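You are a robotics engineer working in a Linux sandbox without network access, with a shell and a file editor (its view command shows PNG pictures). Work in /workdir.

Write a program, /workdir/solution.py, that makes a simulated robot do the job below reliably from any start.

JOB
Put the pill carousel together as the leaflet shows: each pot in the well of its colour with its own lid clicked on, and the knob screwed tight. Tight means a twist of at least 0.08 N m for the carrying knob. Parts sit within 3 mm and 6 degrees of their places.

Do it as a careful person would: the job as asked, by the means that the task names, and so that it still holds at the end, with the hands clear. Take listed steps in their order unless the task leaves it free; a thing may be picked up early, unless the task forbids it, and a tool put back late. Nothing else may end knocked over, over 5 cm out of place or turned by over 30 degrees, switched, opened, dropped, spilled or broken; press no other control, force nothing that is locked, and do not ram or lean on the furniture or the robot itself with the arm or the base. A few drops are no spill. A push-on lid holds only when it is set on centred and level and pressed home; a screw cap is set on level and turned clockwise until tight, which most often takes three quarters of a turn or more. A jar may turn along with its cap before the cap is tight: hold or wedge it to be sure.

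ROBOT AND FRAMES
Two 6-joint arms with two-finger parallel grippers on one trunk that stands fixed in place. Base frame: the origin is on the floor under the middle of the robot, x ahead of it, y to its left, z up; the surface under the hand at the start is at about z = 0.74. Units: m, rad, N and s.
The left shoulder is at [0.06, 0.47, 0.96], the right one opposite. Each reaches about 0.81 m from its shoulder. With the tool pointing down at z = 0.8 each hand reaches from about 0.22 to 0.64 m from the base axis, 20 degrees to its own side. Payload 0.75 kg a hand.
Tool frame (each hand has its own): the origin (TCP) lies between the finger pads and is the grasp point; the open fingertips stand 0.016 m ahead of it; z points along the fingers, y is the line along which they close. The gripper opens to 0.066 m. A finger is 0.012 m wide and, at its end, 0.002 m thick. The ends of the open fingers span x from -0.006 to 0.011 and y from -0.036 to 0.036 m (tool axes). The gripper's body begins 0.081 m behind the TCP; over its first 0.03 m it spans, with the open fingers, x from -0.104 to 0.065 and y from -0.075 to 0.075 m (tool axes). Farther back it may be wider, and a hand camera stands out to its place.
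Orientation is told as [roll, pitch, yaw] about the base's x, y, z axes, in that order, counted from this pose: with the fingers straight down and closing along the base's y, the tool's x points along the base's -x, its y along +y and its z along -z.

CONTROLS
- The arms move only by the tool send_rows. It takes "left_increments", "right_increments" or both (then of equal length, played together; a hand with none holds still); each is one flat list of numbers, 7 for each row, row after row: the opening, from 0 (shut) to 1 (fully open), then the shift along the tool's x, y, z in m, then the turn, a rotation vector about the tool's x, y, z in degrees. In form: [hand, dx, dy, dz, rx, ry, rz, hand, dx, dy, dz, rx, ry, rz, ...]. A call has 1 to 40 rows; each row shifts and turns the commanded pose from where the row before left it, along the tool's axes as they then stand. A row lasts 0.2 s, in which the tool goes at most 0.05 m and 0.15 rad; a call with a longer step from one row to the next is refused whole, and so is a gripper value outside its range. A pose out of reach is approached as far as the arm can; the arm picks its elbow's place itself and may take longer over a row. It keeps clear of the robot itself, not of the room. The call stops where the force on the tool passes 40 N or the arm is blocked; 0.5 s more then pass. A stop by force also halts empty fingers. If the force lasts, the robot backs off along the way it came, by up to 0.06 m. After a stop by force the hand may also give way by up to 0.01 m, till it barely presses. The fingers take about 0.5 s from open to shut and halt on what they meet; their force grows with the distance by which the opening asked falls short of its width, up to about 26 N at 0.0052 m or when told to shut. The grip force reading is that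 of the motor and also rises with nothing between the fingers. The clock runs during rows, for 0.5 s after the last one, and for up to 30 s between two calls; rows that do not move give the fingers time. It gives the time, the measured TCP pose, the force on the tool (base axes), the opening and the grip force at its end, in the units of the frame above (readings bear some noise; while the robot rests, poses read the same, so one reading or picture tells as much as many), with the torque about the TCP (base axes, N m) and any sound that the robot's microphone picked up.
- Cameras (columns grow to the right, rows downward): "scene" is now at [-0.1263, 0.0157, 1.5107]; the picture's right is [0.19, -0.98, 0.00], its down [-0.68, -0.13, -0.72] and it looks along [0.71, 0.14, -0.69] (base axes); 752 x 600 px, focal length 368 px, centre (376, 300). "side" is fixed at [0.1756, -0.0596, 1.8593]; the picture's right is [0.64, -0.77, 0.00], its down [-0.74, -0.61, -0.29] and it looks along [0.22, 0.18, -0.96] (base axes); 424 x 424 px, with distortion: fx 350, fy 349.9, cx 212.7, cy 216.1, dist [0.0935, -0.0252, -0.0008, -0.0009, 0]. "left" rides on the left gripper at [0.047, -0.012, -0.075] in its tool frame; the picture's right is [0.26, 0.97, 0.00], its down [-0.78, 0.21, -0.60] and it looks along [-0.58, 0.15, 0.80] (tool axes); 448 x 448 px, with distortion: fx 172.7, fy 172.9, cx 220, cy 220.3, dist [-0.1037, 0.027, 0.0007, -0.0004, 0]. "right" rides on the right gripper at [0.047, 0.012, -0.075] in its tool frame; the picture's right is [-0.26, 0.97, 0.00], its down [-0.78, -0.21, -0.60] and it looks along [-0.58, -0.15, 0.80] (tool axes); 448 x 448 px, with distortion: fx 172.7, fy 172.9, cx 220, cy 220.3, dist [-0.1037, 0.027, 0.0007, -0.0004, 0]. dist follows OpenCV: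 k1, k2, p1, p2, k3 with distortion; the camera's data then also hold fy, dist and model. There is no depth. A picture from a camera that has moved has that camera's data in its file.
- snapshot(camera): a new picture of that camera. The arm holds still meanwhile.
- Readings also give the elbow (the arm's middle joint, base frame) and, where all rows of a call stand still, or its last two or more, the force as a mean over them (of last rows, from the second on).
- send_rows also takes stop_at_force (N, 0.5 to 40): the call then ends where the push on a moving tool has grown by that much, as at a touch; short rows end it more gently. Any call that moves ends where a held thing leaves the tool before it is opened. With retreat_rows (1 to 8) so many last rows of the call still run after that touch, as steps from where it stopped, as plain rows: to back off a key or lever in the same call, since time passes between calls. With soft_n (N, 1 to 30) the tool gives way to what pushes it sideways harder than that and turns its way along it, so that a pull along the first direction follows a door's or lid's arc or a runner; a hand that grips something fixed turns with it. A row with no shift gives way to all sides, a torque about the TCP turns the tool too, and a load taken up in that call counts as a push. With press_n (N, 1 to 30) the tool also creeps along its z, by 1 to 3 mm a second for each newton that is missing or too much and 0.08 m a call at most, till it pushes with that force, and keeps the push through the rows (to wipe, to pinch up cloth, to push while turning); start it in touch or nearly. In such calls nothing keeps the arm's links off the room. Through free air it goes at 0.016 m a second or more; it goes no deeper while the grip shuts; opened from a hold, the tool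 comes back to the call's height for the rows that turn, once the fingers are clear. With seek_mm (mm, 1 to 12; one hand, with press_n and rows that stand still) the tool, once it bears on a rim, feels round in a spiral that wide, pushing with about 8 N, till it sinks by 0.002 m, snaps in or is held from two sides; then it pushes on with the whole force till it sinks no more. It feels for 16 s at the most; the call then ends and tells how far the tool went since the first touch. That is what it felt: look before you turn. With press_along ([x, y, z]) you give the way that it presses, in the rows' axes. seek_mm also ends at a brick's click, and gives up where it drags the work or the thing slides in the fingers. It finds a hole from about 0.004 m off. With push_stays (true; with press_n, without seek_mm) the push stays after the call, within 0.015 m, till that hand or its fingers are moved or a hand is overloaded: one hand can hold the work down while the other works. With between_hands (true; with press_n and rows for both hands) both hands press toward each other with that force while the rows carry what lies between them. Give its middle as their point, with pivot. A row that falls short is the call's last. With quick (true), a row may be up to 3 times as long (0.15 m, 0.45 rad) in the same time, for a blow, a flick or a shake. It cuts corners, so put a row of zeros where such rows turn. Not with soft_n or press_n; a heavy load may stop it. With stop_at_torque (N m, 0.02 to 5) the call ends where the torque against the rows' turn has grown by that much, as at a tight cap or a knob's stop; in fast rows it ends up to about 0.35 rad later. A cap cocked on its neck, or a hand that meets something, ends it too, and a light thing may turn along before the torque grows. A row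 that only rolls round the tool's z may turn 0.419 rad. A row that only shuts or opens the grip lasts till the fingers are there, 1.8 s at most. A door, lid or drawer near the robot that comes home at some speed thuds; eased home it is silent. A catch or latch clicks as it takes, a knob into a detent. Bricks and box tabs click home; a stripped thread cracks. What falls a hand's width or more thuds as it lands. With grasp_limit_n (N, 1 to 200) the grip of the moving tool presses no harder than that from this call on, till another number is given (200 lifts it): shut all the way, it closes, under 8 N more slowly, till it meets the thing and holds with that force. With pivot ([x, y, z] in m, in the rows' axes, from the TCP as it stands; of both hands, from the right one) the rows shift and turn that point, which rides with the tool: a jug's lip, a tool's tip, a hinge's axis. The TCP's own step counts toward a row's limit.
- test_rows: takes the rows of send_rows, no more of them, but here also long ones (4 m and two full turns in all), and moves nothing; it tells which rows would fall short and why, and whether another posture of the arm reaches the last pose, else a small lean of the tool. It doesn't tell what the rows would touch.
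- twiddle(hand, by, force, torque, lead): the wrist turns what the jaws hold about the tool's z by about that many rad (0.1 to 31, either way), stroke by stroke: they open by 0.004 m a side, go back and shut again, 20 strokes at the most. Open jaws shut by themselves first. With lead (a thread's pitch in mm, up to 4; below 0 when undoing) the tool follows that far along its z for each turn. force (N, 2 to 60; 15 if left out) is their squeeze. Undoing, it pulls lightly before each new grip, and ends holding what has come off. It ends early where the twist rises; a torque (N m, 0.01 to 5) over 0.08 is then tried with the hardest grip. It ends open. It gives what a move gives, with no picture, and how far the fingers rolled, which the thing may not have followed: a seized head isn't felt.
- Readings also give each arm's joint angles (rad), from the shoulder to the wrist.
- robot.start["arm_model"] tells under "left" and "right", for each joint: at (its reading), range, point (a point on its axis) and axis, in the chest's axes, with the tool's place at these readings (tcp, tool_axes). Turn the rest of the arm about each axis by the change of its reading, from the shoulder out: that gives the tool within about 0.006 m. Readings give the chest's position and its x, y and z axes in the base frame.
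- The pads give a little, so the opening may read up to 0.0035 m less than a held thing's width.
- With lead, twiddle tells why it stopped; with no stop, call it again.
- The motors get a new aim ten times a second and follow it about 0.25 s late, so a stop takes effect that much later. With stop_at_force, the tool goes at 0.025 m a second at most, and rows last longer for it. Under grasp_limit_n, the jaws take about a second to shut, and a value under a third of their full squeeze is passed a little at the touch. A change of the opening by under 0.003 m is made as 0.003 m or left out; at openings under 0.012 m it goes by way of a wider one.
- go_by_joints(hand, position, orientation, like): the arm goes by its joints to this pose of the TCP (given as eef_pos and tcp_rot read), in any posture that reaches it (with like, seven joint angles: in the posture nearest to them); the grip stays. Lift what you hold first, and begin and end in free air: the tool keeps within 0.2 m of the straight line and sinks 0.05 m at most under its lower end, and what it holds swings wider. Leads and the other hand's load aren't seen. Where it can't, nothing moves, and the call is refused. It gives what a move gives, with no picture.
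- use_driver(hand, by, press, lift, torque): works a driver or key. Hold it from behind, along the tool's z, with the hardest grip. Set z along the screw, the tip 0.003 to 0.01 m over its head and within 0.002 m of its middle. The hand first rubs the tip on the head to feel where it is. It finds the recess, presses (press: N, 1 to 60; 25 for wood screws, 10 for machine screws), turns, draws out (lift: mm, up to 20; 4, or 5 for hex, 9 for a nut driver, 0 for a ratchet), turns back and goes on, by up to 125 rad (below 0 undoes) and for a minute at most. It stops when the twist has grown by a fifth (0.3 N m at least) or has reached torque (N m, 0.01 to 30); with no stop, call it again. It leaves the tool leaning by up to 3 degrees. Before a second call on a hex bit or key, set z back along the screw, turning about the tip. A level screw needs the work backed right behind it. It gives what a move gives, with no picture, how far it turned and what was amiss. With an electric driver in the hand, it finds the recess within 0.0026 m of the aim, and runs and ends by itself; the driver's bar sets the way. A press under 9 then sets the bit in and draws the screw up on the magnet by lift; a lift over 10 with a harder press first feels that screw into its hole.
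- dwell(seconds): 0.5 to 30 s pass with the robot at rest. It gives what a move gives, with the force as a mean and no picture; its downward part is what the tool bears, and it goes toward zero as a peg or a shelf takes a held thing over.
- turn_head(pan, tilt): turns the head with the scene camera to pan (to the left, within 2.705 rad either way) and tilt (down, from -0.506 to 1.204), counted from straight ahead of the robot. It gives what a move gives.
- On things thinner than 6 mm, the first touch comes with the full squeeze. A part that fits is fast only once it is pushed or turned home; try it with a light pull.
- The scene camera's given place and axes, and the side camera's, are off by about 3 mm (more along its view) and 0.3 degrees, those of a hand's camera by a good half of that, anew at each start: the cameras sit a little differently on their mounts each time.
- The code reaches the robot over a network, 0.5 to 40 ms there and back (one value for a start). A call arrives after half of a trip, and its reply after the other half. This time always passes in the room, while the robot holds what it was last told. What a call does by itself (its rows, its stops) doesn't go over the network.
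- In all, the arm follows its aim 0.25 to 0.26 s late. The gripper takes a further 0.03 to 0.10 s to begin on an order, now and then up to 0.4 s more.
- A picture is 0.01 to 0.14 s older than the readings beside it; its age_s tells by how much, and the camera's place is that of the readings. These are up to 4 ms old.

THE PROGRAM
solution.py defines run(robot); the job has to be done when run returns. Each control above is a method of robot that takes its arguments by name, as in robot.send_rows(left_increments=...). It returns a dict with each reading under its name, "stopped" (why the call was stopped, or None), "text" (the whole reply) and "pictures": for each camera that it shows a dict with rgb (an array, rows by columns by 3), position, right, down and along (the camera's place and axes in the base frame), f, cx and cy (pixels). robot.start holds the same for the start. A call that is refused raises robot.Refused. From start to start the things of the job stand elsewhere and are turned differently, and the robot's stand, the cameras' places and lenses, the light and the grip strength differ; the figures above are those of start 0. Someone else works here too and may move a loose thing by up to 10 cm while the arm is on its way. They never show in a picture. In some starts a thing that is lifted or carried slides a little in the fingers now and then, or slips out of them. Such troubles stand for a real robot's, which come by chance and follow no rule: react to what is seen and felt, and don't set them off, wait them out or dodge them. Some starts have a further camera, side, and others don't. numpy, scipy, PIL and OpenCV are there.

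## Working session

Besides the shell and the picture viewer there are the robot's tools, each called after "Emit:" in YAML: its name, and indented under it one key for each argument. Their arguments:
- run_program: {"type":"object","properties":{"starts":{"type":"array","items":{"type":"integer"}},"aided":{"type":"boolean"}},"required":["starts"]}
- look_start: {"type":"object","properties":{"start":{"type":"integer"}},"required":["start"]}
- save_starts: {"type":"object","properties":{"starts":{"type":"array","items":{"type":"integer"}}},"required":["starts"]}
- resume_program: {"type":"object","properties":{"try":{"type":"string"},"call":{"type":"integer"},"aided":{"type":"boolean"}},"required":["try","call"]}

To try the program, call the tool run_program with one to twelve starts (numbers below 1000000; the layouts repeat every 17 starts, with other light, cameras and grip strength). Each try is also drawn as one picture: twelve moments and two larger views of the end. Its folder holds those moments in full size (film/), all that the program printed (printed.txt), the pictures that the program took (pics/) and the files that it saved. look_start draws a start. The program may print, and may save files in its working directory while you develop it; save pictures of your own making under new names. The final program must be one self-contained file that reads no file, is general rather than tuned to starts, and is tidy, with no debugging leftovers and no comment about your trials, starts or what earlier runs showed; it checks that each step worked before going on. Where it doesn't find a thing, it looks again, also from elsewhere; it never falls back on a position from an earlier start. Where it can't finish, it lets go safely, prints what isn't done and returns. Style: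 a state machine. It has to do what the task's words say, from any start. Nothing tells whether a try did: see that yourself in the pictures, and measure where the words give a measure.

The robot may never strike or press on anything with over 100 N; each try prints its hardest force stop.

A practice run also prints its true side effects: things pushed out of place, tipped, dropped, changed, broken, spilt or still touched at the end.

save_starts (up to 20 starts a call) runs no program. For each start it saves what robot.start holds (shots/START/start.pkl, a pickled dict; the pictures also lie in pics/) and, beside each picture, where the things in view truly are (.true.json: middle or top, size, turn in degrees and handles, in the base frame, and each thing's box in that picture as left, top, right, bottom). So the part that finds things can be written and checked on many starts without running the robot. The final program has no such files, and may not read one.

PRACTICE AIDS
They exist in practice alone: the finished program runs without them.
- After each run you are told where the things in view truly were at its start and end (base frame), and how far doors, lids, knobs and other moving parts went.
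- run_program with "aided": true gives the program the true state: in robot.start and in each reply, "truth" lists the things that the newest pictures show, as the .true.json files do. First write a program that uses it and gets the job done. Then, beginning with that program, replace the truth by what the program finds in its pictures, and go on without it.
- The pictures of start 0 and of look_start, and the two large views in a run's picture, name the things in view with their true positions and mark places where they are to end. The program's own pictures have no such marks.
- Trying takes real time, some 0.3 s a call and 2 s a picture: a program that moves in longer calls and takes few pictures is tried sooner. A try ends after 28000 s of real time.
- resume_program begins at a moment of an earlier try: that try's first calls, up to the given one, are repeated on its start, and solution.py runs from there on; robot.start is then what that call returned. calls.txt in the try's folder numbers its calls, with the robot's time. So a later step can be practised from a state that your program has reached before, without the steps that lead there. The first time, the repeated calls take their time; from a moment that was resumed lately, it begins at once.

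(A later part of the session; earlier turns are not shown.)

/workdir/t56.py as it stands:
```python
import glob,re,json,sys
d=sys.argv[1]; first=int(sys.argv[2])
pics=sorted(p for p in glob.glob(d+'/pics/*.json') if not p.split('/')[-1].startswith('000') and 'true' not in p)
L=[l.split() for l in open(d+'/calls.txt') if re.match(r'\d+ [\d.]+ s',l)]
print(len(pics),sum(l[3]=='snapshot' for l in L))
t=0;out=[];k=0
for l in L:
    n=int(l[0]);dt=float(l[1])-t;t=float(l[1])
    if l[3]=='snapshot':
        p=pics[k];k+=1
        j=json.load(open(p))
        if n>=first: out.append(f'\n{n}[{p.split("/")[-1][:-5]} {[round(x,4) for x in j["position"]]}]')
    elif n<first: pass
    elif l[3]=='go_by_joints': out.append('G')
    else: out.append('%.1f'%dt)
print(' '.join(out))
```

View /tmp/last.png

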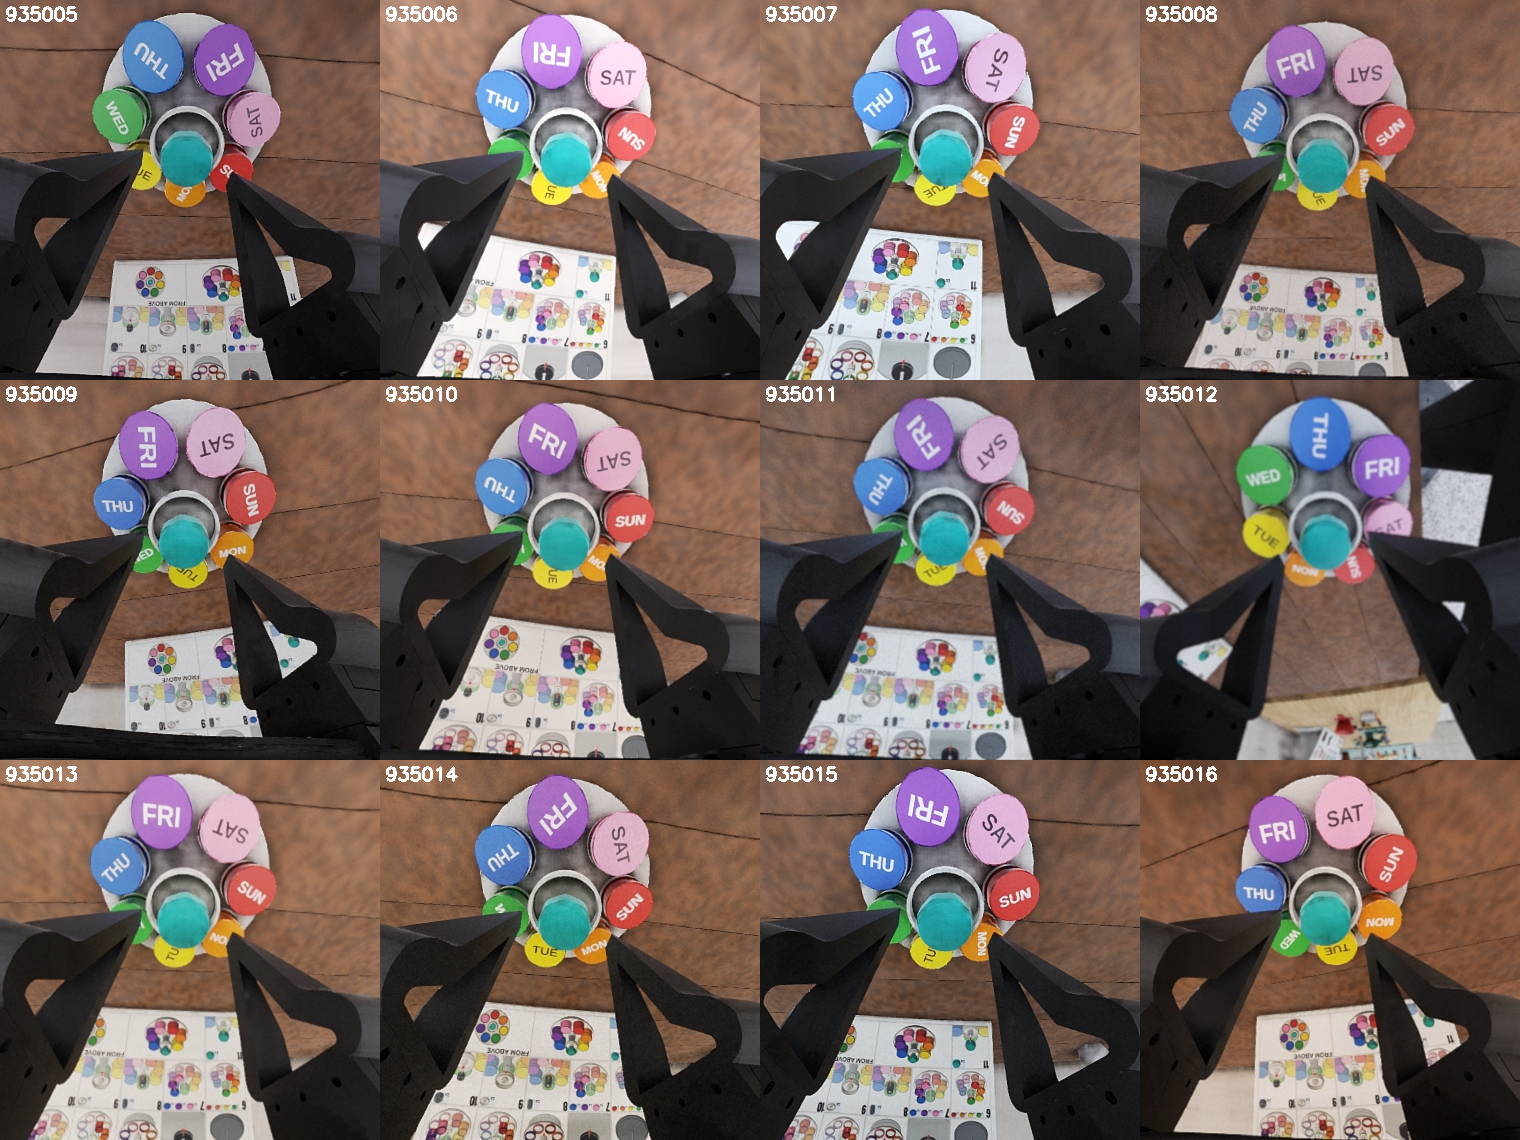

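Emit:
run_program:
  starts: [935000,935001,935002,935003,935004,765000,765001,765002,765003,765004,765005,765013]

```text
start 935000: the program ran to its end; ended at 988 s after 587 calls; force stops 0; side effects: none; picture: runs/031_start935000/film.png
truly, at the start (base frame, m): carousel foot middle [0.572, 0.168, 0.806], turned -93.0 degrees; glide ring middle [0.313, 0.178, 0.744], turned -175.0 degrees; carousel turntable middle [0.529, 0.464, 0.754], turned 25.0 degrees; red pill pot middle [0.611, 0.034, 0.757], turned -143.0 degrees; orange pill pot middle [0.636, -0.197, 0.757], turned 158.0 degrees; yellow pill pot middle [0.548, -0.336, 0.757], turned 40.0 degrees; green pill pot middle [0.467, -0.173, 0.757], turned 159.0 degrees; blue pill pot middle [0.55, -0.103, 0.757], turned -104.0 degrees; purple pill pot middle [0.504, -0.268, 0.757], turned 89.0 degrees; pink pill pot middle [0.388, -0.155, 0.757], turned -149.0 degrees; long column middle [0.419, 0.118, 0.76], turned -154.0 degrees; dose dish middle [0.301, 0.355, 0.747], turned 174.0 degrees; short column middle [0.362, 0.442, 0.746], turned -116.0 degrees; red pot lid middle [0.296, -0.177, 0.746], turned -99.0 degrees; orange pot lid middle [0.431, 0.206, 0.746], turned 116.0 degrees; yellow pot lid middle [0.471, -0.073, 0.746], turned -162.0 degrees
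truly, at the end (base frame, m): carousel foot middle [0.414, 0.11, 0.805], turned -116.0 degrees; glide ring middle [0.414, 0.11, 0.76], turned -173.0 degrees; carousel turntable middle [0.413, 0.11, 0.778], turned -172.0 degrees; red pill pot middle [0.404, 0.176, 0.786], turned 123.0 degrees; orange pill pot middle [0.459, 0.158, 0.786], turned -2.0 degrees; yellow pill pot middle [0.479, 0.104, 0.786], turned -166.0 degrees; green pill pot middle [0.45, 0.055, 0.786], turned -101.0 degrees; blue pill pot middle [0.393, 0.047, 0.786], turned -67.0 degrees; purple pill pot middle [0.351, 0.087, 0.786], turned 88.0 degrees; pink pill pot middle [0.356, 0.144, 0.786], turned 142.0 degrees; long column middle [0.413, 0.109, 0.812], turned -155.0 degrees; dose dish middle [0.413, 0.11, 0.839], turned 153.0 degrees; short column middle [0.413, 0.11, 0.852], turned -163.0 degrees; red pot lid middle [0.404, 0.176, 0.801], turned 95.0 degrees; orange pot lid middle [0.459, 0.158, 0.801], turned -9.0 degrees; yellow pot lid middle [0.479, 0.104, 0.801], turned -30.0 degrees
The carousel is put together: every lid clicked, and the knob took 0.40 N m.

start 935001: the program ran to its end; ended at 898 s after 557 calls; force stops 0; side effects: none; picture: runs/031_start935001/film.png
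truly, at the start (base frame, m): carousel foot middle [0.531, 0.031, 0.806], turned 19.0 degrees; glide ring middle [0.319, 0.056, 0.744], turned 123.0 degrees; carousel turntable middle [0.518, 0.302, 0.754], turned 19.0 degrees; red pill pot middle [0.55, -0.172, 0.757], turned -87.0 degrees; orange pill pot middle [0.622, -0.188, 0.757], turned 5.0 degrees; yellow pill pot middle [0.333, -0.421, 0.757], turned 102.0 degrees; green pill pot middle [0.343, -0.06, 0.757], turned 58.0 degrees; blue pill pot middle [0.652, -0.331, 0.757], turned -30.0 degrees; purple pill pot middle [0.573, -0.373, 0.757], turned -67.0 degrees; pink pill pot middle [0.489, -0.239, 0.757], turned 47.0 degrees; long column middle [0.344, 0.145, 0.76], turned -91.0 degrees; dose dish middle [0.298, 0.228, 0.747], turned -86.0 degrees; short column middle [0.331, 0.412, 0.746], turned -78.0 degrees; red pot lid middle [0.309, -0.283, 0.746], turned -82.0 degrees; orange pot lid middle [0.411, -0.272, 0.746], turned -65.0 degrees; yellow pot lid middle [0.325, -0.161, 0.746], turned 67.0 degrees
truly, at the end (base frame, m): carousel foot middle [0.451, 0.086, 0.805], turned 20.0 degrees; glide ring middle [0.451, 0.086, 0.76], turned 122.0 degrees; carousel turntable middle [0.451, 0.086, 0.778], turned -172.0 degrees; red pill pot middle [0.441, 0.152, 0.786], turned 163.0 degrees; orange pill pot middle [0.496, 0.134, 0.786], turned -146.0 degrees; yellow pill pot middle [0.517, 0.08, 0.786], turned -55.0 degrees; green pill pot middle [0.488, 0.031, 0.786], turned -111.0 degrees; blue pill pot middle [0.431, 0.023, 0.786], turned 38.0 degrees; purple pill pot middle [0.389, 0.063, 0.786], turned -55.0 degrees; pink pill pot middle [0.394, 0.12, 0.786], turned -8.0 degrees; long column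 middle [0.45, 0.086, 0.812], turned -92.0 degrees; dose dish middle [0.45, 0.086, 0.839], turned -84.0 degrees; short column middle [0.45, 0.086, 0.852], turned -109.0 degrees; red pot lid middle [0.441, 0.152, 0.801], turned 126.0 degrees; orange pot lid middle [0.496, 0.134, 0.801], turned 95.0 degrees; yellow pot lid middle [0.517, 0.08, 0.801], turned -133.0 degrees
The carousel is put together: every lid clicked, and the knob took 0.29 N m.

start 935002: the program ran to its end; ended at 856 s after 503 calls; force stops 0; side effects: none; picture: runs/031_start935002/film.png
truly, at the start (base frame, m): carousel foot middle [0.512, -0.037, 0.806], turned 180.0 degrees; glide ring middle [0.42, 0.099, 0.744], turned 5.0 degrees; carousel turntable middle [0.532, 0.261, 0.754], turned -91.0 degrees; red pill pot middle [0.491, -0.222, 0.757], turned -14.0 degrees; orange pill pot middle [0.664, -0.186, 0.757], turned 102.0 degrees; yellow pill pot middle [0.661, -0.397, 0.757], turned -132.0 degrees; green pill pot middle [0.455, -0.511, 0.757], turned -145.0 degrees; blue pill pot middle [0.611, -0.463, 0.757], turned 88.0 degrees; purple pill pot middle [0.357, -0.431, 0.757], turned 145.0 degrees; pink pill pot middle [0.56, -0.165, 0.757], turned 17.0 degrees; long column middle [0.548, 0.082, 0.76], turned 151.0 degrees; dose dish middle [0.343, 0.24, 0.747], turned -108.0 degrees; short column middle [0.467, 0.415, 0.746], turned 80.0 degrees; red pot lid middle [0.31, -0.251, 0.746], turned -67.0 degrees; orange pot lid middle [0.644, -0.285, 0.746], turned 27.0 degrees; yellow pot lid middle [0.381, -0.097, 0.746], turned 5.0 degrees
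truly, at the end (base frame, m): carousel foot middle [0.403, 0.06, 0.805], turned -176.0 degrees; glide ring middle [0.404, 0.06, 0.76], turned -20.0 degrees; carousel turntable middle [0.403, 0.06, 0.778], turned -177.0 degrees; red pill pot middle [0.399, 0.126, 0.786], turned -129.0 degrees; orange pill pot middle [0.453, 0.104, 0.786], turned -34.0 degrees; yellow pill pot middle [0.468, 0.049, 0.786], turned 33.0 degrees; green pill pot middle [0.435, 0.002, 0.786], turned -15.0 degrees; blue pill pot middle [0.378, -0.001, 0.786], turned 155.0 degrees; purple pill pot middle [0.339, 0.042, 0.786], turned 145.0 degrees; pink pill pot middle [0.349, 0.098, 0.786], turned -51.0 degrees; long column middle [0.403, 0.06, 0.812], turned -175.0 degrees; dose dish middle [0.403, 0.06, 0.839], turned -126.0 degrees; short column middle [0.403, 0.06, 0.852], turned 30.0 degrees; red pot lid middle [0.399, 0.126, 0.801], turned 141.0 degrees; orange pot lid middle [0.453, 0.104, 0.801], turned -111.0 degrees; yellow pot lid middle [0.468, 0.049, 0.801], turned 101.0 degrees
The carousel is put together: every lid clicked, and the knob took 0.35 N m.

start 935003: the program ran to its end; ended at 903 s after 515 calls; force stops 0; side effects: none; picture: runs/031_start935003/film.png
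truly, at the start (base frame, m): carousel foot middle [0.491, -0.096, 0.806], turned -91.0 degrees; glide ring middle [0.36, 0.035, 0.744], turned 176.0 degrees; carousel turntable middle [0.543, 0.2, 0.754], turned 113.0 degrees; red pill pot middle [0.631, -0.09, 0.757], turned -173.0 degrees; orange pill pot middle [0.443, -0.361, 0.757], turned 173.0 degrees; yellow pill pot middle [0.402, -0.29, 0.757], turned -83.0 degrees; green pill pot middle [0.523, -0.403, 0.757], turned 100.0 degrees; blue pill pot middle [0.521, -0.22, 0.757], turned 17.0 degrees; purple pill pot middle [0.599, -0.228, 0.757], turned -98.0 degrees; pink pill pot middle [0.482, -0.541, 0.757], turned -94.0 degrees; long column middle [0.362, -0.093, 0.76], turned -67.0 degrees; dose dish middle [0.368, 0.123, 0.747], turned -90.0 degrees; short column middle [0.279, 0.34, 0.746], turned 12.0 degrees; red pot lid middle [0.371, -0.544, 0.746], turned -172.0 degrees; orange pot lid middle [0.404, -0.438, 0.746], turned -172.0 degrees; yellow pot lid middle [0.289, -0.188, 0.746], turned 104.0 degrees
truly, at the end (base frame, m): carousel foot middle [0.382, 0.035, 0.805], turned -82.0 degrees; glide ring middle [0.383, 0.036, 0.76], turned 167.0 degrees; carousel turntable middle [0.382, 0.036, 0.778], turned -177.0 degrees; red pill pot middle [0.379, 0.102, 0.786], turned 60.0 degrees; orange pill pot middle [0.432, 0.08, 0.786], turned 19.0 degrees; yellow pill pot middle [0.448, 0.024, 0.786], turned 59.0 degrees; green pill pot middle [0.414, -0.022, 0.786], turned -147.0 degrees; blue pill pot middle [0.357, -0.026, 0.786], turned 55.0 degrees; purple pill pot middle [0.319, 0.018, 0.786], turned -95.0 degrees; pink pill pot middle [0.329, 0.074, 0.786], turned -122.0 degrees; long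 column middle [0.382, 0.035, 0.812], turned -65.0 degrees; dose dish middle [0.382, 0.035, 0.839], turned -103.0 degrees; short column middle [0.382, 0.035, 0.852], turned -16.0 degrees; red pot lid middle [0.379, 0.102, 0.801], turned 142.0 degrees; orange pot lid middle [0.432, 0.08, 0.801], turned 17.0 degrees; yellow pot lid middle [0.448, 0.024, 0.801], turned -169.0 degrees
The carousel is put together: every lid clicked, and the knob took 0.34 N m.

start 935004: the program ran to its end; ended at 820 s after 513 calls; force stops 0; side effects: none; picture: runs/031_start935004/film.png
truly, at the start (base frame, m): carousel foot middle [0.436, 0.04, 0.806], turned -97.0 degrees; glide ring middle [0.575, -0.016, 0.744], turned -162.0 degrees; carousel turntable middle [0.494, 0.267, 0.754], turned -177.0 degrees; red pill pot middle [0.492, -0.22, 0.757], turned -5.0 degrees; orange pill pot middle [0.443, -0.13, 0.757], turned 34.0 degrees; yellow pill pot middle [0.651, -0.251, 0.757], turned -89.0 degrees; green pill pot middle [0.365, -0.524, 0.757], turned 67.0 degrees; blue pill pot middle [0.541, -0.344, 0.757], turned -102.0 degrees; purple pill pot middle [0.373, -0.228, 0.757], turned -93.0 degrees; pink pill pot middle [0.543, -0.101, 0.757], turned 86.0 degrees; long column middle [0.231, 0.078, 0.76], turned -40.0 degrees; dose dish middle [0.259, 0.195, 0.747], turned -21.0 degrees; short column middle [0.322, 0.303, 0.746], turned 108.0 degrees; red pot lid middle [0.268, -0.362, 0.746], turned 33.0 degrees; orange pot lid middle [0.363, -0.152, 0.746], turned 80.0 degrees; yellow pot lid middle [0.423, -0.317, 0.746], turned -166.0 degrees
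truly, at the end (base frame, m): carousel foot middle [0.435, 0.044, 0.805], turned -96.0 degrees; glide ring middle [0.435, 0.044, 0.76], turned -179.0 degrees; carousel turntable middle [0.435, 0.044, 0.778], turned -172.0 degrees; red pill pot middle [0.425, 0.11, 0.786], turned -119.0 degrees; orange pill pot middle [0.48, 0.093, 0.786], turned -140.0 degrees; yellow pill pot middle [0.501, 0.039, 0.786], turned 71.0 degrees; green pill pot middle [0.472, -0.011, 0.786], turned -156.0 degrees; blue pill pot middle [0.416, -0.019, 0.786], turned -46.0 degrees; purple pill pot middle [0.373, 0.021, 0.786], turned -109.0 degrees; pink pill pot middle [0.378, 0.078, 0.786], turned 8.0 degrees; long column middle [0.435, 0.044, 0.812], turned -119.0 degrees; dose dish middle [0.435, 0.044, 0.839], turned -32.0 degrees; short column middle [0.435, 0.044, 0.852], turned 94.0 degrees; red pot lid middle [0.425, 0.11, 0.801], turned -149.0 degrees; orange pot lid middle [0.48, 0.093, 0.801], turned -125.0 degrees; yellow pot lid middle [0.501, 0.039, 0.801], turned 19.0 degrees
The carousel is put together: every lid clicked, and the knob took 0.49 N m.

start 765000: the program ran to its end; ended at 982 s after 584 calls; force stops 0; side effects: none; picture: runs/031_start765000/film.png
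truly, at the start (base frame, m): carousel foot middle [0.572, 0.168, 0.806], turned -93.0 degrees; glide ring middle [0.313, 0.178, 0.744], turned -175.0 degrees; carousel turntable middle [0.529, 0.464, 0.754], turned 25.0 degrees; red pill pot middle [0.611, 0.034, 0.757], turned -143.0 degrees; orange pill pot middle [0.636, -0.197, 0.757], turned 158.0 degrees; yellow pill pot middle [0.548, -0.336, 0.757], turned 40.0 degrees; green pill pot middle [0.467, -0.173, 0.757], turned 159.0 degrees; blue pill pot middle [0.55, -0.103, 0.757], turned -104.0 degrees; purple pill pot middle [0.504, -0.268, 0.757], turned 89.0 degrees; pink pill pot middle [0.388, -0.155, 0.757], turned -149.0 degrees; long column middle [0.419, 0.118, 0.76], turned -154.0 degrees; dose dish middle [0.301, 0.355, 0.747], turned 174.0 degrees; short column middle [0.362, 0.442, 0.746], turned -116.0 degrees; red pot lid middle [0.296, -0.177, 0.746], turned -99.0 degrees; orange pot lid middle [0.431, 0.206, 0.746], turned 116.0 degrees; yellow pot lid middle [0.471, -0.073, 0.746], turned -162.0 degrees
truly, at the end (base frame, m): carousel foot middle [0.419, 0.102, 0.805], turned -113.0 degrees; glide ring middle [0.419, 0.102, 0.76], turned 179.0 degrees; carousel turntable middle [0.419, 0.102, 0.778], turned -168.0 degrees; red pill pot middle [0.406, 0.168, 0.786], turned 144.0 degrees; orange pill pot middle [0.461, 0.153, 0.786], turned 6.0 degrees; yellow pill pot middle [0.485, 0.101, 0.786], turned -162.0 degrees; green pill pot middle [0.459, 0.05, 0.786], turned -96.0 degrees; blue pill pot middle [0.402, 0.037, 0.786], turned -60.0 degrees; purple pill pot middle [0.358, 0.075, 0.786], turned 95.0 degrees; pink pill pot middle [0.36, 0.133, 0.786], turned 146.0 degrees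; long column middle [0.419, 0.102, 0.812], turned -155.0 degrees; dose dish middle [0.418, 0.103, 0.839], turned 152.0 degrees; red pot lid middle [0.406, 0.168, 0.801], turned 97.0 degrees; orange pot lid middle [0.461, 0.153, 0.801], turned -3.0 degrees; yellow pot lid middle [0.485, 0.101, 0.801], turned -26.0 degrees; green pot lid middle [0.459, 0.05, 0.801], turned 64.0 degrees
The carousel is put together: every lid clicked, and the knob took 0.28 N m.

start 765001: the program ran to its end; ended at 901 s after 531 calls; force stops 0; side effects: none; picture: runs/031_start765001/film.png
truly, at the start (base frame, m): carousel foot middle [0.531, 0.031, 0.806], turned 19.0 degrees; glide ring middle [0.319, 0.056, 0.744], turned 123.0 degrees; carousel turntable middle [0.518, 0.302, 0.754], turned 19.0 degrees; red pill pot middle [0.55, -0.172, 0.757], turned -87.0 degrees; orange pill pot middle [0.622, -0.188, 0.757], turned 5.0 degrees; yellow pill pot middle [0.333, -0.421, 0.757], turned 102.0 degrees; green pill pot middle [0.343, -0.06, 0.757], turned 58.0 degrees; blue pill pot middle [0.652, -0.332, 0.757], turned -30.0 degrees; purple pill pot middle [0.573, -0.373, 0.757], turned -67.0 degrees; pink pill pot middle [0.489, -0.239, 0.757], turned 47.0 degrees; long column middle [0.344, 0.145, 0.76], turned -91.0 degrees; dose dish middle [0.298, 0.228, 0.747], turned -86.0 degrees; short column middle [0.331, 0.411, 0.746], turned -78.0 degrees; red pot lid middle [0.309, -0.283, 0.746], turned -82.0 degrees; orange pot lid middle [0.411, -0.272, 0.746], turned -65.0 degrees; yellow pot lid middle [0.325, -0.161, 0.746], turned 67.0 degrees
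truly, at the end (base frame, m): carousel foot middle [0.449, 0.097, 0.805], turned 25.0 degrees; glide ring middle [0.449, 0.098, 0.76], turned 129.0 degrees; carousel turntable middle [0.448, 0.098, 0.778], turned -166.0 degrees; red pill pot middle [0.432, 0.162, 0.786], turned 167.0 degrees; orange pill pot middle [0.489, 0.15, 0.786], turned -163.0 degrees; yellow pill pot middle [0.515, 0.098, 0.786], turned -50.0 degrees; green pill pot middle [0.491, 0.046, 0.786], turned -108.0 degrees; blue pill pot middle [0.435, 0.032, 0.786], turned 41.0 degrees; purple pill pot middle [0.389, 0.068, 0.786], turned -49.0 degrees; pink pill pot middle [0.388, 0.125, 0.786], turned -5.0 degrees; long column middle [0.448, 0.097, 0.812], turned -87.0 degrees; dose dish middle [0.448, 0.097, 0.839], turned -77.0 degrees; short column middle [0.448, 0.097, 0.852], turned -115.0 degrees; red pot lid middle [0.432, 0.162, 0.801], turned 131.0 degrees; orange pot lid middle [0.489, 0.15, 0.801], turned 104.0 degrees; yellow pot lid middle [0.515, 0.098, 0.801], turned -128.0 degrees
Setback: the orange pot is not where it was
The carousel is put together: every lid clicked, and the knob took 0.40 N m.

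start 765002: the program ran to its end; ended at 878 s after 537 calls; force stops 0; side effects: none; picture: runs/031_start765002/film.png
truly, at the start (base frame, m): carousel foot middle [0.512, -0.037, 0.806], turned 180.0 degrees; glide ring middle [0.42, 0.099, 0.744], turned 5.0 degrees; carousel turntable middle [0.532, 0.261, 0.754], turned -91.0 degrees; red pill pot middle [0.491, -0.222, 0.757], turned -14.0 degrees; orange pill pot middle [0.664, -0.186, 0.757], turned 102.0 degrees; yellow pill pot middle [0.661, -0.397, 0.757], turned -132.0 degrees; green pill pot middle [0.455, -0.512, 0.757], turned -145.0 degrees; blue pill pot middle [0.611, -0.464, 0.757], turned 88.0 degrees; purple pill pot middle [0.357, -0.431, 0.757], turned 145.0 degrees; pink pill pot middle [0.56, -0.165, 0.757], turned 17.0 degrees; long column middle [0.548, 0.081, 0.76], turned 151.0 degrees; dose dish middle [0.343, 0.239, 0.747], turned -108.0 degrees; short column middle [0.467, 0.415, 0.746], turned 80.0 degrees; red pot lid middle [0.31, -0.251, 0.746], turned -67.0 degrees; orange pot lid middle [0.644, -0.285, 0.746], turned 27.0 degrees; yellow pot lid middle [0.381, -0.097, 0.746], turned 5.0 degrees
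truly, at the end (base frame, m): carousel foot middle [0.415, 0.062, 0.805], turned -169.0 degrees; glide ring middle [0.415, 0.063, 0.76], turned -17.0 degrees; carousel turntable middle [0.414, 0.062, 0.778], turned -171.0 degrees; red pill pot middle [0.403, 0.127, 0.786], turned -129.0 degrees; orange pill pot middle [0.458, 0.112, 0.786], turned -27.0 degrees; yellow pill pot middle [0.48, 0.058, 0.786], turned 38.0 degrees; green pill pot middle [0.452, 0.008, 0.786], turned -15.0 degrees; blue pill pot middle [0.396, -0.002, 0.786], turned 160.0 degrees; purple pill pot middle [0.353, 0.038, 0.786], turned 151.0 degrees; pink pill pot middle [0.356, 0.095, 0.786], turned -45.0 degrees; long column middle [0.414, 0.062, 0.812], turned -161.0 degrees; dose dish middle [0.414, 0.062, 0.839], turned -117.0 degrees; short column middle [0.414, 0.062, 0.852], turned 39.0 degrees; red pot lid middle [0.403, 0.127, 0.801], turned 148.0 degrees; orange pot lid middle [0.458, 0.112, 0.801], turned -113.0 degrees; yellow pot lid middle [0.48, 0.058, 0.801], turned 108.0 degrees
The carousel is put together: every lid clicked, and the knob took 0.30 N m.

start 765003: the program ran to its end; ended at 921 s after 547 calls; force stops 0; side effects: none; picture: runs/031_start765003/film.png
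truly, at the start (base frame, m): carousel foot middle [0.491, -0.096, 0.806], turned -91.0 degrees; glide ring middle [0.36, 0.035, 0.744], turned 176.0 degrees; carousel turntable middle [0.543, 0.2, 0.754], turned 113.0 degrees; red pill pot middle [0.631, -0.09, 0.757], turned -173.0 degrees; orange pill pot middle [0.443, -0.361, 0.757], turned 173.0 degrees; yellow pill pot middle [0.402, -0.29, 0.757], turned -83.0 degrees; green pill pot middle [0.523, -0.403, 0.757], turned 100.0 degrees; blue pill pot middle [0.521, -0.22, 0.757], turned 17.0 degrees; purple pill pot middle [0.599, -0.228, 0.757], turned -98.0 degrees; pink pill pot middle [0.482, -0.541, 0.757], turned -94.0 degrees; long column middle [0.362, -0.093, 0.76], turned -67.0 degrees; dose dish middle [0.368, 0.123, 0.747], turned -90.0 degrees; short column middle [0.279, 0.34, 0.746], turned 12.0 degrees; red pot lid middle [0.371, -0.544, 0.746], turned -172.0 degrees; orange pot lid middle [0.404, -0.438, 0.746], turned -172.0 degrees; yellow pot lid middle [0.289, -0.188, 0.746], turned 104.0 degrees
truly, at the end (base frame, m): carousel foot middle [0.382, 0.041, 0.805], turned -83.0 degrees; glide ring middle [0.382, 0.041, 0.76], turned 151.0 degrees; carousel turntable middle [0.382, 0.041, 0.778], turned 179.0 degrees; red pill pot middle [0.383, 0.107, 0.786], turned 63.0 degrees; orange pill pot middle [0.434, 0.081, 0.786], turned 11.0 degrees; yellow pill pot middle [0.446, 0.025, 0.786], turned 57.0 degrees; green pill pot middle [0.41, -0.019, 0.786], turned -154.0 degrees; blue pill pot middle [0.352, -0.018, 0.786], turned 48.0 degrees; purple pill pot middle [0.317, 0.028, 0.786], turned -101.0 degrees; pink pill pot middle [0.33, 0.083, 0.786], turned -123.0 degrees; long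 column middle [0.381, 0.04, 0.812], turned -66.0 degrees; dose dish middle [0.381, 0.041, 0.839], turned -102.0 degrees; short column middle [0.381, 0.041, 0.852], turned -17.0 degrees; red pot lid middle [0.383, 0.107, 0.801], turned 138.0 degrees; orange pot lid middle [0.434, 0.081, 0.801], turned 13.0 degrees; yellow pot lid middle [0.446, 0.025, 0.801], turned -175.0 degrees
The carousel is put together: every lid clicked, and the knob took 0.32 N m.

start 765004: the program ran to its end; ended at 789 s after 490 calls; force stops 0; side effects: none; picture: runs/031_start765004/film.png
truly, at the start (base frame, m): carousel foot middle [0.436, 0.04, 0.806], turned -97.0 degrees; glide ring middle [0.575, -0.016, 0.744], turned -162.0 degrees; carousel turntable middle [0.494, 0.267, 0.754], turned -177.0 degrees; red pill pot middle [0.492, -0.22, 0.757], turned -5.0 degrees; orange pill pot middle [0.443, -0.13, 0.757], turned 34.0 degrees; yellow pill pot middle [0.651, -0.251, 0.757], turned -89.0 degrees; green pill pot middle [0.365, -0.524, 0.757], turned 67.0 degrees; blue pill pot middle [0.541, -0.344, 0.757], turned -102.0 degrees; purple pill pot middle [0.373, -0.228, 0.757], turned -93.0 degrees; pink pill pot middle [0.543, -0.101, 0.757], turned 86.0 degrees; long column middle [0.231, 0.078, 0.76], turned -40.0 degrees; dose dish middle [0.259, 0.195, 0.747], turned -21.0 degrees; short column middle [0.322, 0.303, 0.746], turned 108.0 degrees; red pot lid middle [0.268, -0.362, 0.746], turned 33.0 degrees; orange pot lid middle [0.363, -0.152, 0.746], turned 80.0 degrees; yellow pot lid middle [0.423, -0.317, 0.746], turned -166.0 degrees
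truly, at the end (base frame, m): carousel foot middle [0.434, 0.045, 0.805], turned -95.0 degrees; glide ring middle [0.434, 0.045, 0.76], turned -177.0 degrees; carousel turntable middle [0.434, 0.045, 0.778], turned -172.0 degrees; red pill pot middle [0.425, 0.111, 0.786], turned -116.0 degrees; orange pill pot middle [0.48, 0.093, 0.786], turned -141.0 degrees; yellow pill pot middle [0.5, 0.039, 0.786], turned 65.0 degrees; green pill pot middle [0.47, -0.01, 0.786], turned -154.0 degrees; blue pill pot middle [0.414, -0.018, 0.786], turned -43.0 degrees; purple pill pot middle [0.372, 0.023, 0.786], turned -108.0 degrees; pink pill pot middle [0.377, 0.08, 0.786], turned 19.0 degrees; long column middle [0.434, 0.045, 0.812], turned 50.0 degrees; dose dish middle [0.434, 0.045, 0.839], turned 57.0 degrees; short column middle [0.434, 0.046, 0.852], turned 95.0 degrees; red pot lid middle [0.425, 0.111, 0.801], turned -146.0 degrees; orange pot lid middle [0.48, 0.093, 0.801], turned -127.0 degrees; yellow pot lid middle [0.5, 0.039, 0.801], turned 19.0 degrees
The carousel is put together: every lid clicked, and the knob took 0.36 N m.

start 765005: the program ran to its end; ended at 934 s after 562 calls; force stops 0; side effects: none; picture: runs/031_start765005/film.png
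truly, at the start (base frame, m): carousel foot middle [0.483, 0.183, 0.806], turned -97.0 degrees; glide ring middle [0.35, 0.296, 0.744], turned -87.0 degrees; carousel turntable middle [0.556, 0.421, 0.754], turned -64.0 degrees; red pill pot middle [0.699, -0.105, 0.757], turned 23.0 degrees; orange pill pot middle [0.523, 0.034, 0.757], turned -94.0 degrees; yellow pill pot middle [0.598, -0.163, 0.757], turned -60.0 degrees; green pill pot middle [0.495, -0.236, 0.757], turned -13.0 degrees; blue pill pot middle [0.681, -0.245, 0.757], turned -64.0 degrees; purple pill pot middle [0.523, -0.044, 0.757], turned 94.0 degrees; pink pill pot middle [0.646, 0.184, 0.757], turned 75.0 degrees; long column middle [0.352, 0.071, 0.76], turned -94.0 degrees; dose dish middle [0.352, 0.376, 0.747], turned -5.0 degrees; short column middle [0.285, 0.369, 0.746], turned -9.0 degrees; red pot lid middle [0.34, -0.152, 0.746], turned -94.0 degrees; orange pot lid middle [0.589, -0.064, 0.746], turned 9.0 degrees; yellow pot lid middle [0.453, -0.152, 0.746], turned -33.0 degrees
truly, at the end (base frame, m): carousel foot middle [0.408, 0.119, 0.805], turned -107.0 degrees; glide ring middle [0.408, 0.12, 0.76], turned -96.0 degrees; carousel turntable middle [0.408, 0.119, 0.778], turned -168.0 degrees; red pill pot middle [0.393, 0.185, 0.786], turned -54.0 degrees; orange pill pot middle [0.45, 0.171, 0.786], turned -177.0 degrees; yellow pill pot middle [0.474, 0.118, 0.786], turned 94.0 degrees; green pill pot middle [0.449, 0.067, 0.786], turned 93.0 degrees; blue pill pot middle [0.392, 0.055, 0.786], turned -9.0 degrees; purple pill pot middle [0.347, 0.092, 0.786], turned 82.0 degrees; pink pill pot middle [0.349, 0.15, 0.786], turned 77.0 degrees; long column middle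 [0.408, 0.119, 0.812], turned -78.0 degrees; dose dish middle [0.408, 0.119, 0.839], turned -28.0 degrees; short column middle [0.285, 0.369, 0.746], turned -9.0 degrees; red pot lid middle [0.393, 0.185, 0.801], turned 105.0 degrees; orange pot lid middle [0.45, 0.171, 0.801], turned -157.0 degrees; yellow pot lid middle [0.474, 0.118, 0.801], turned 108.0 degrees
Setback: the foot is not where it was
Setback: the pink pot is not where it was
Setback: the pink pot is not where it was
Setback: the pink pot is not where it was
Setback: the pink pot is not where it was
Setback: the foot is not where it was
Setback: the dish is not at its place
Setback: the dish is out of reach
Setback: the dish is out of reach
Setback: the dish is out of reach
Setback: the dish is out of reach
Setback: the dish is out of reach
Setback: the dish is out of reach
Setback: the dish is out of reach
Not done: dish, short column, knob

start 765013: the program ran to its end; ended at 963 s after 575 calls; force stops 0; side effects: none; picture: runs/031_start765013/film.png
truly, at the start (base frame, m): carousel foot middle [0.572, 0.074, 0.806], turned -92.0 degrees; glide ring middle [0.397, 0.021, 0.744], turned 32.0 degrees; carousel turntable middle [0.51, 0.411, 0.754], turned -64.0 degrees; red pill pot middle [0.599, 0.232, 0.757], turned -149.0 degrees; orange pill pot middle [0.475, 0.204, 0.757], turned -14.0 degrees; yellow pill pot middle [0.665, -0.189, 0.757], turned 162.0 degrees; green pill pot middle [0.525, -0.264, 0.757], turned -70.0 degrees; blue pill pot middle [0.651, -0.305, 0.757], turned 67.0 degrees; purple pill pot middle [0.495, -0.338, 0.757], turned -110.0 degrees; pink pill pot middle [0.65, -0.072, 0.757], turned 116.0 degrees; long column middle [0.537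, 0.24, 0.76], turned 169.0 degrees; dose dish middle [0.4, 0.219, 0.747], turned -84.0 degrees; short column middle [0.283, 0.486, 0.746], turned -10.0 degrees; red pot lid middle [0.462, -0.451, 0.746], turned -169.0 degrees; orange pot lid middle [0.293, -0.05, 0.746], turned -47.0 degrees; yellow pot lid middle [0.391, -0.069, 0.746], turned 50.0 degrees
truly, at the end (base frame, m): carousel foot middle [0.446, 0.084, 0.805], turned -105.0 degrees; glide ring middle [0.446, 0.084, 0.76], turned 15.0 degrees; carousel turntable middle [0.446, 0.084, 0.778], turned -173.0 degrees; red pill pot middle [0.438, 0.15, 0.786], turned 147.0 degrees; orange pill pot middle [0.492, 0.131, 0.786], turned -63.0 degrees; yellow pill pot middle [0.512, 0.077, 0.786], turned -25.0 degrees; green pill pot middle [0.482, 0.028, 0.786], turned 19.0 degrees; blue pill pot middle [0.425, 0.021, 0.786], turned 125.0 degrees; purple pill pot middle [0.383, 0.062, 0.786], turned -106.0 degrees; pink pill pot middle [0.39, 0.119, 0.786], turned 35.0 degrees; long column middle [0.446, 0.083, 0.812], turned 149.0 degrees; dose dish middle [0.446, 0.084, 0.839], turned -84.0 degrees; short column middle [0.446, 0.084, 0.852], turned -60.0 degrees; red pot lid middle [0.438, 0.15, 0.801], turned 70.0 degrees; orange pot lid middle [0.492, 0.131, 0.801], turned -108.0 degrees; yellow pot lid middle [0.512, 0.077, 0.801], turned 159.0 degrees
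Setback: the foot has moved
The carousel is put together: every lid clicked, and the knob took 0.29 N m.
```

```bash
cd /workdir
python3 t56.py runs/031_start765005 0 | cut -c1-110 | awk '{print $1,$2,$3,$4, NF-4}' | tr '\n' ';' | cut -c1-200 >/dev/null; python3 - <<'E'
import glob,cv2,numpy as np
d='/workdir/runs/031_start765005'
P=sorted(glob.glob(d+'/pics/*.png'))
print(' '.join(p.split('/')[-1][:-4].replace('_scene','S').replace('_left','L').replace('_right','R') for p in P))
H=[p for p in P if 'scene' not in p and 'side' not in p][-8:]
tiles=[]
for p in H:
    im=cv2.imread(p)[20:400,34:414].copy(); cv2.putText(im,p.split('/')[-1],(5,20),0,0.6,(255,255,255),2); tiles.append(im)
cv2.imwrite('/tmp/last.png',np.vstack([np.hstack(tiles[k:k+4]) for k in (0,4)]))
E
```

```text
000L 000R 000S 000_side 008S 012L 014L 017L 019L 022L 028R 030R 033R 035R 038R 041S 045L 049L 052L 058L 068L 071L 076L 077S 079L 082S 084L 091L 094L 099L 100S 102L 112L 114L 123L 128R 132R 133S 135R 145R 147R 160R 163R 167R 168S 170R 175R 180L 188L 190L 195L 196S 198L 203L 205L 210R 217R 220R 228L 235L 240R 245R 246S 248R 257R 262L 269L 272L 278S 280L 286S 288L 294S 296L 302S 304L 312L 313S 315L 324L 329R 333R 334S 336R 342R 344R 349R 350S 352R 359R 361R 365R 366S 368R 378R 382L 389L 394R 399R 400S 402R 410R 412R 418R 419S 421R 429R 431R 435R 436S 438R 450R 452R 460R 461S 463R 475R 477R 481R 482S 484R 496R 498R 503R 504S 506R 515R 519L 526L 527S 529L 537L 539L 544L 545S 547L 550S 552L 558L 560L 566S 571S 577S 582S 588S 593S 599S
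```

View /tmp/last.png

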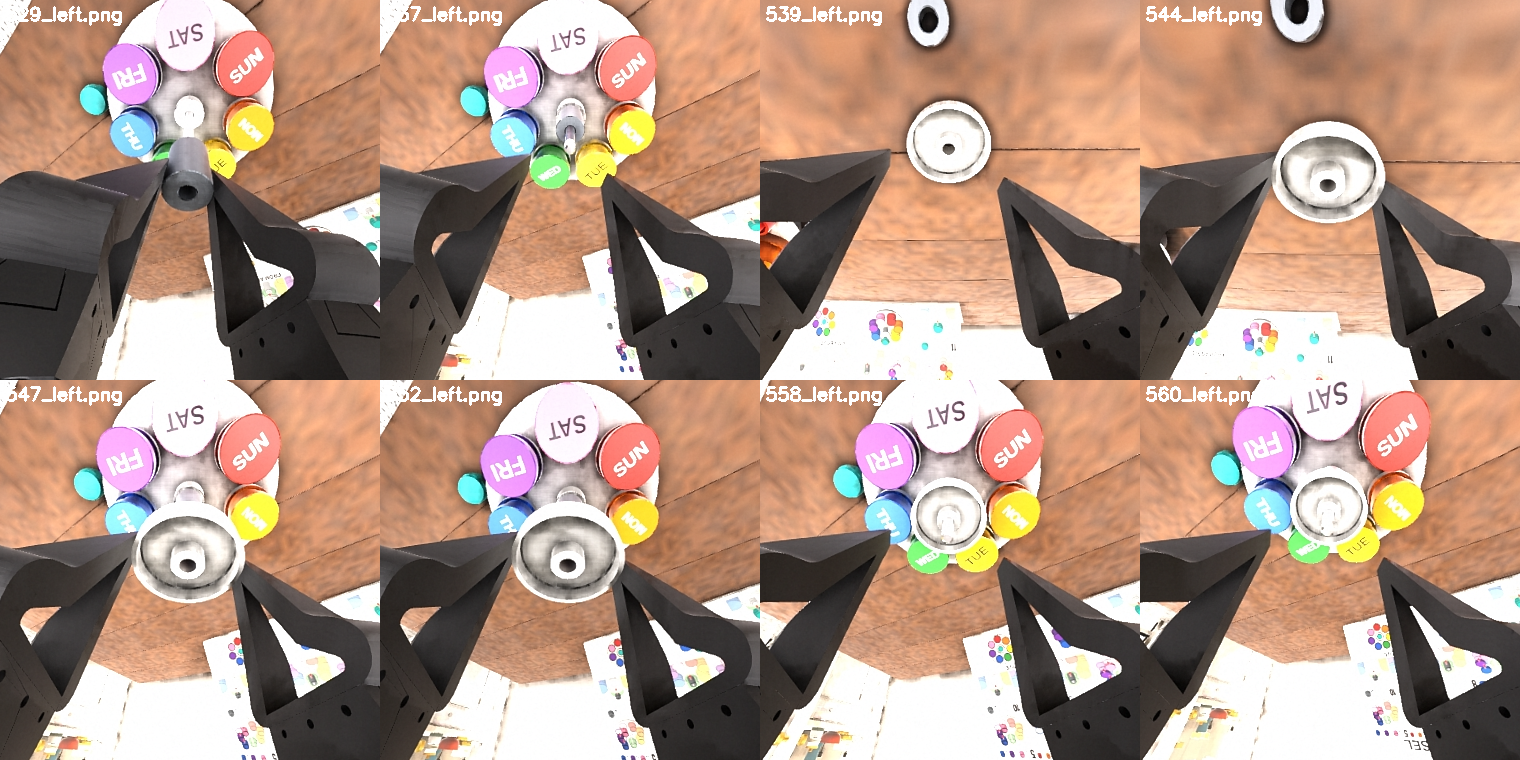

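```bash
cd /workdir && cat > t57.py <<'E'
# table brightness in the hand cameras' start pictures
import glob,cv2,numpy as np,sys,os
rows={}
for d in sorted(glob.glob('runs/0*_start*'))+sorted(glob.glob('shots/*')):
    n=d.split('start')[-1].split('/')[-1]
    if not n.isdigit(): continue
    out=[]
    for c in ('left','right','scene'):
        f=glob.glob(d+f'/pics/000_{c}.png')
        if not f: break
        im=cv2.imread(f[0])[...,::-1].astype(float)
        if c=='scene': im=im[250:450,200:560]
        else: im=im[60:330,60:390]
        p=im.reshape(-1,3); w=p[(p[:,0]>p[:,2]*1.25)&(p[:,0]>50)&(p[:,0]>p[:,1])]
        out.append(np.median(w,0) if len(w)>200 else np.zeros(3))
    else: rows[int(n)]=np.array(out)
if __name__=='__main__':
    print(len(rows))
    for k,c in enumerate(('left','right','scene')):
        v=sorted((r[k,:2].mean(),n) for n,r in rows.items() if r[k,0]>0)
        print(c,'quantiles',np.percentile([a for a,_ in v],[0,2,10,50,90,98,100]).round(), 'dark',[(n,int(a)) for a,n in v[:5]],'bright',[(n,int(a)) for a,n in v[-9:]])
E
python3 t57.py; python3 - <<'E'
import glob,cv2,numpy as np
d='/workdir/runs/031_start765005/pics/'
tiles=[]
for n in ('272_left','280_left','288_left','296_left','304_left','312_left','315_left','076_left'):
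    im=cv2.imread(d+n+'.png')[20:320,74:374].copy(); cv2.putText(im,n,(5,20),0,0.6,(0,0,0),2); tiles.append(im)
cv2.imwrite('/tmp/last.png',np.vstack([np.hstack(tiles[k:k+4]) for k in (0,4)]))
E
```

```text
180
left quantiles [ 58.  85.  89. 106. 130. 154. 184.] dark [(2042, 58), (680015, 81), (2053, 82), (680013, 85), (2060, 85)] bright [(2005, 147), (30, 147), (765000, 149), (2006, 150), (4, 152), (2033, 157), (2016, 157), (510016, 158), (765005, 183)]
right quantiles [ 66.  73.  83.  98. 119. 139. 162.] dark [(340010, 66), (340004, 68), (765004, 70), (44, 72), (340000, 73)] bright [(2034, 128), (30, 128), (340009, 130), (2008, 135), (2006, 137), (2009, 142), (2022, 149), (4, 150), (935007, 161)]
scene quantiles [ 57.  61.  66.  83. 100. 111. 128.] dark [(340004, 57), (20, 59), (340011, 59), (67, 60), (340010, 61)] bright [(2041, 105), (2029, 109), (2049, 109), (4, 110), (2006, 111), (2009, 111), (850005, 112), (51, 127), (340005, 127)]
```

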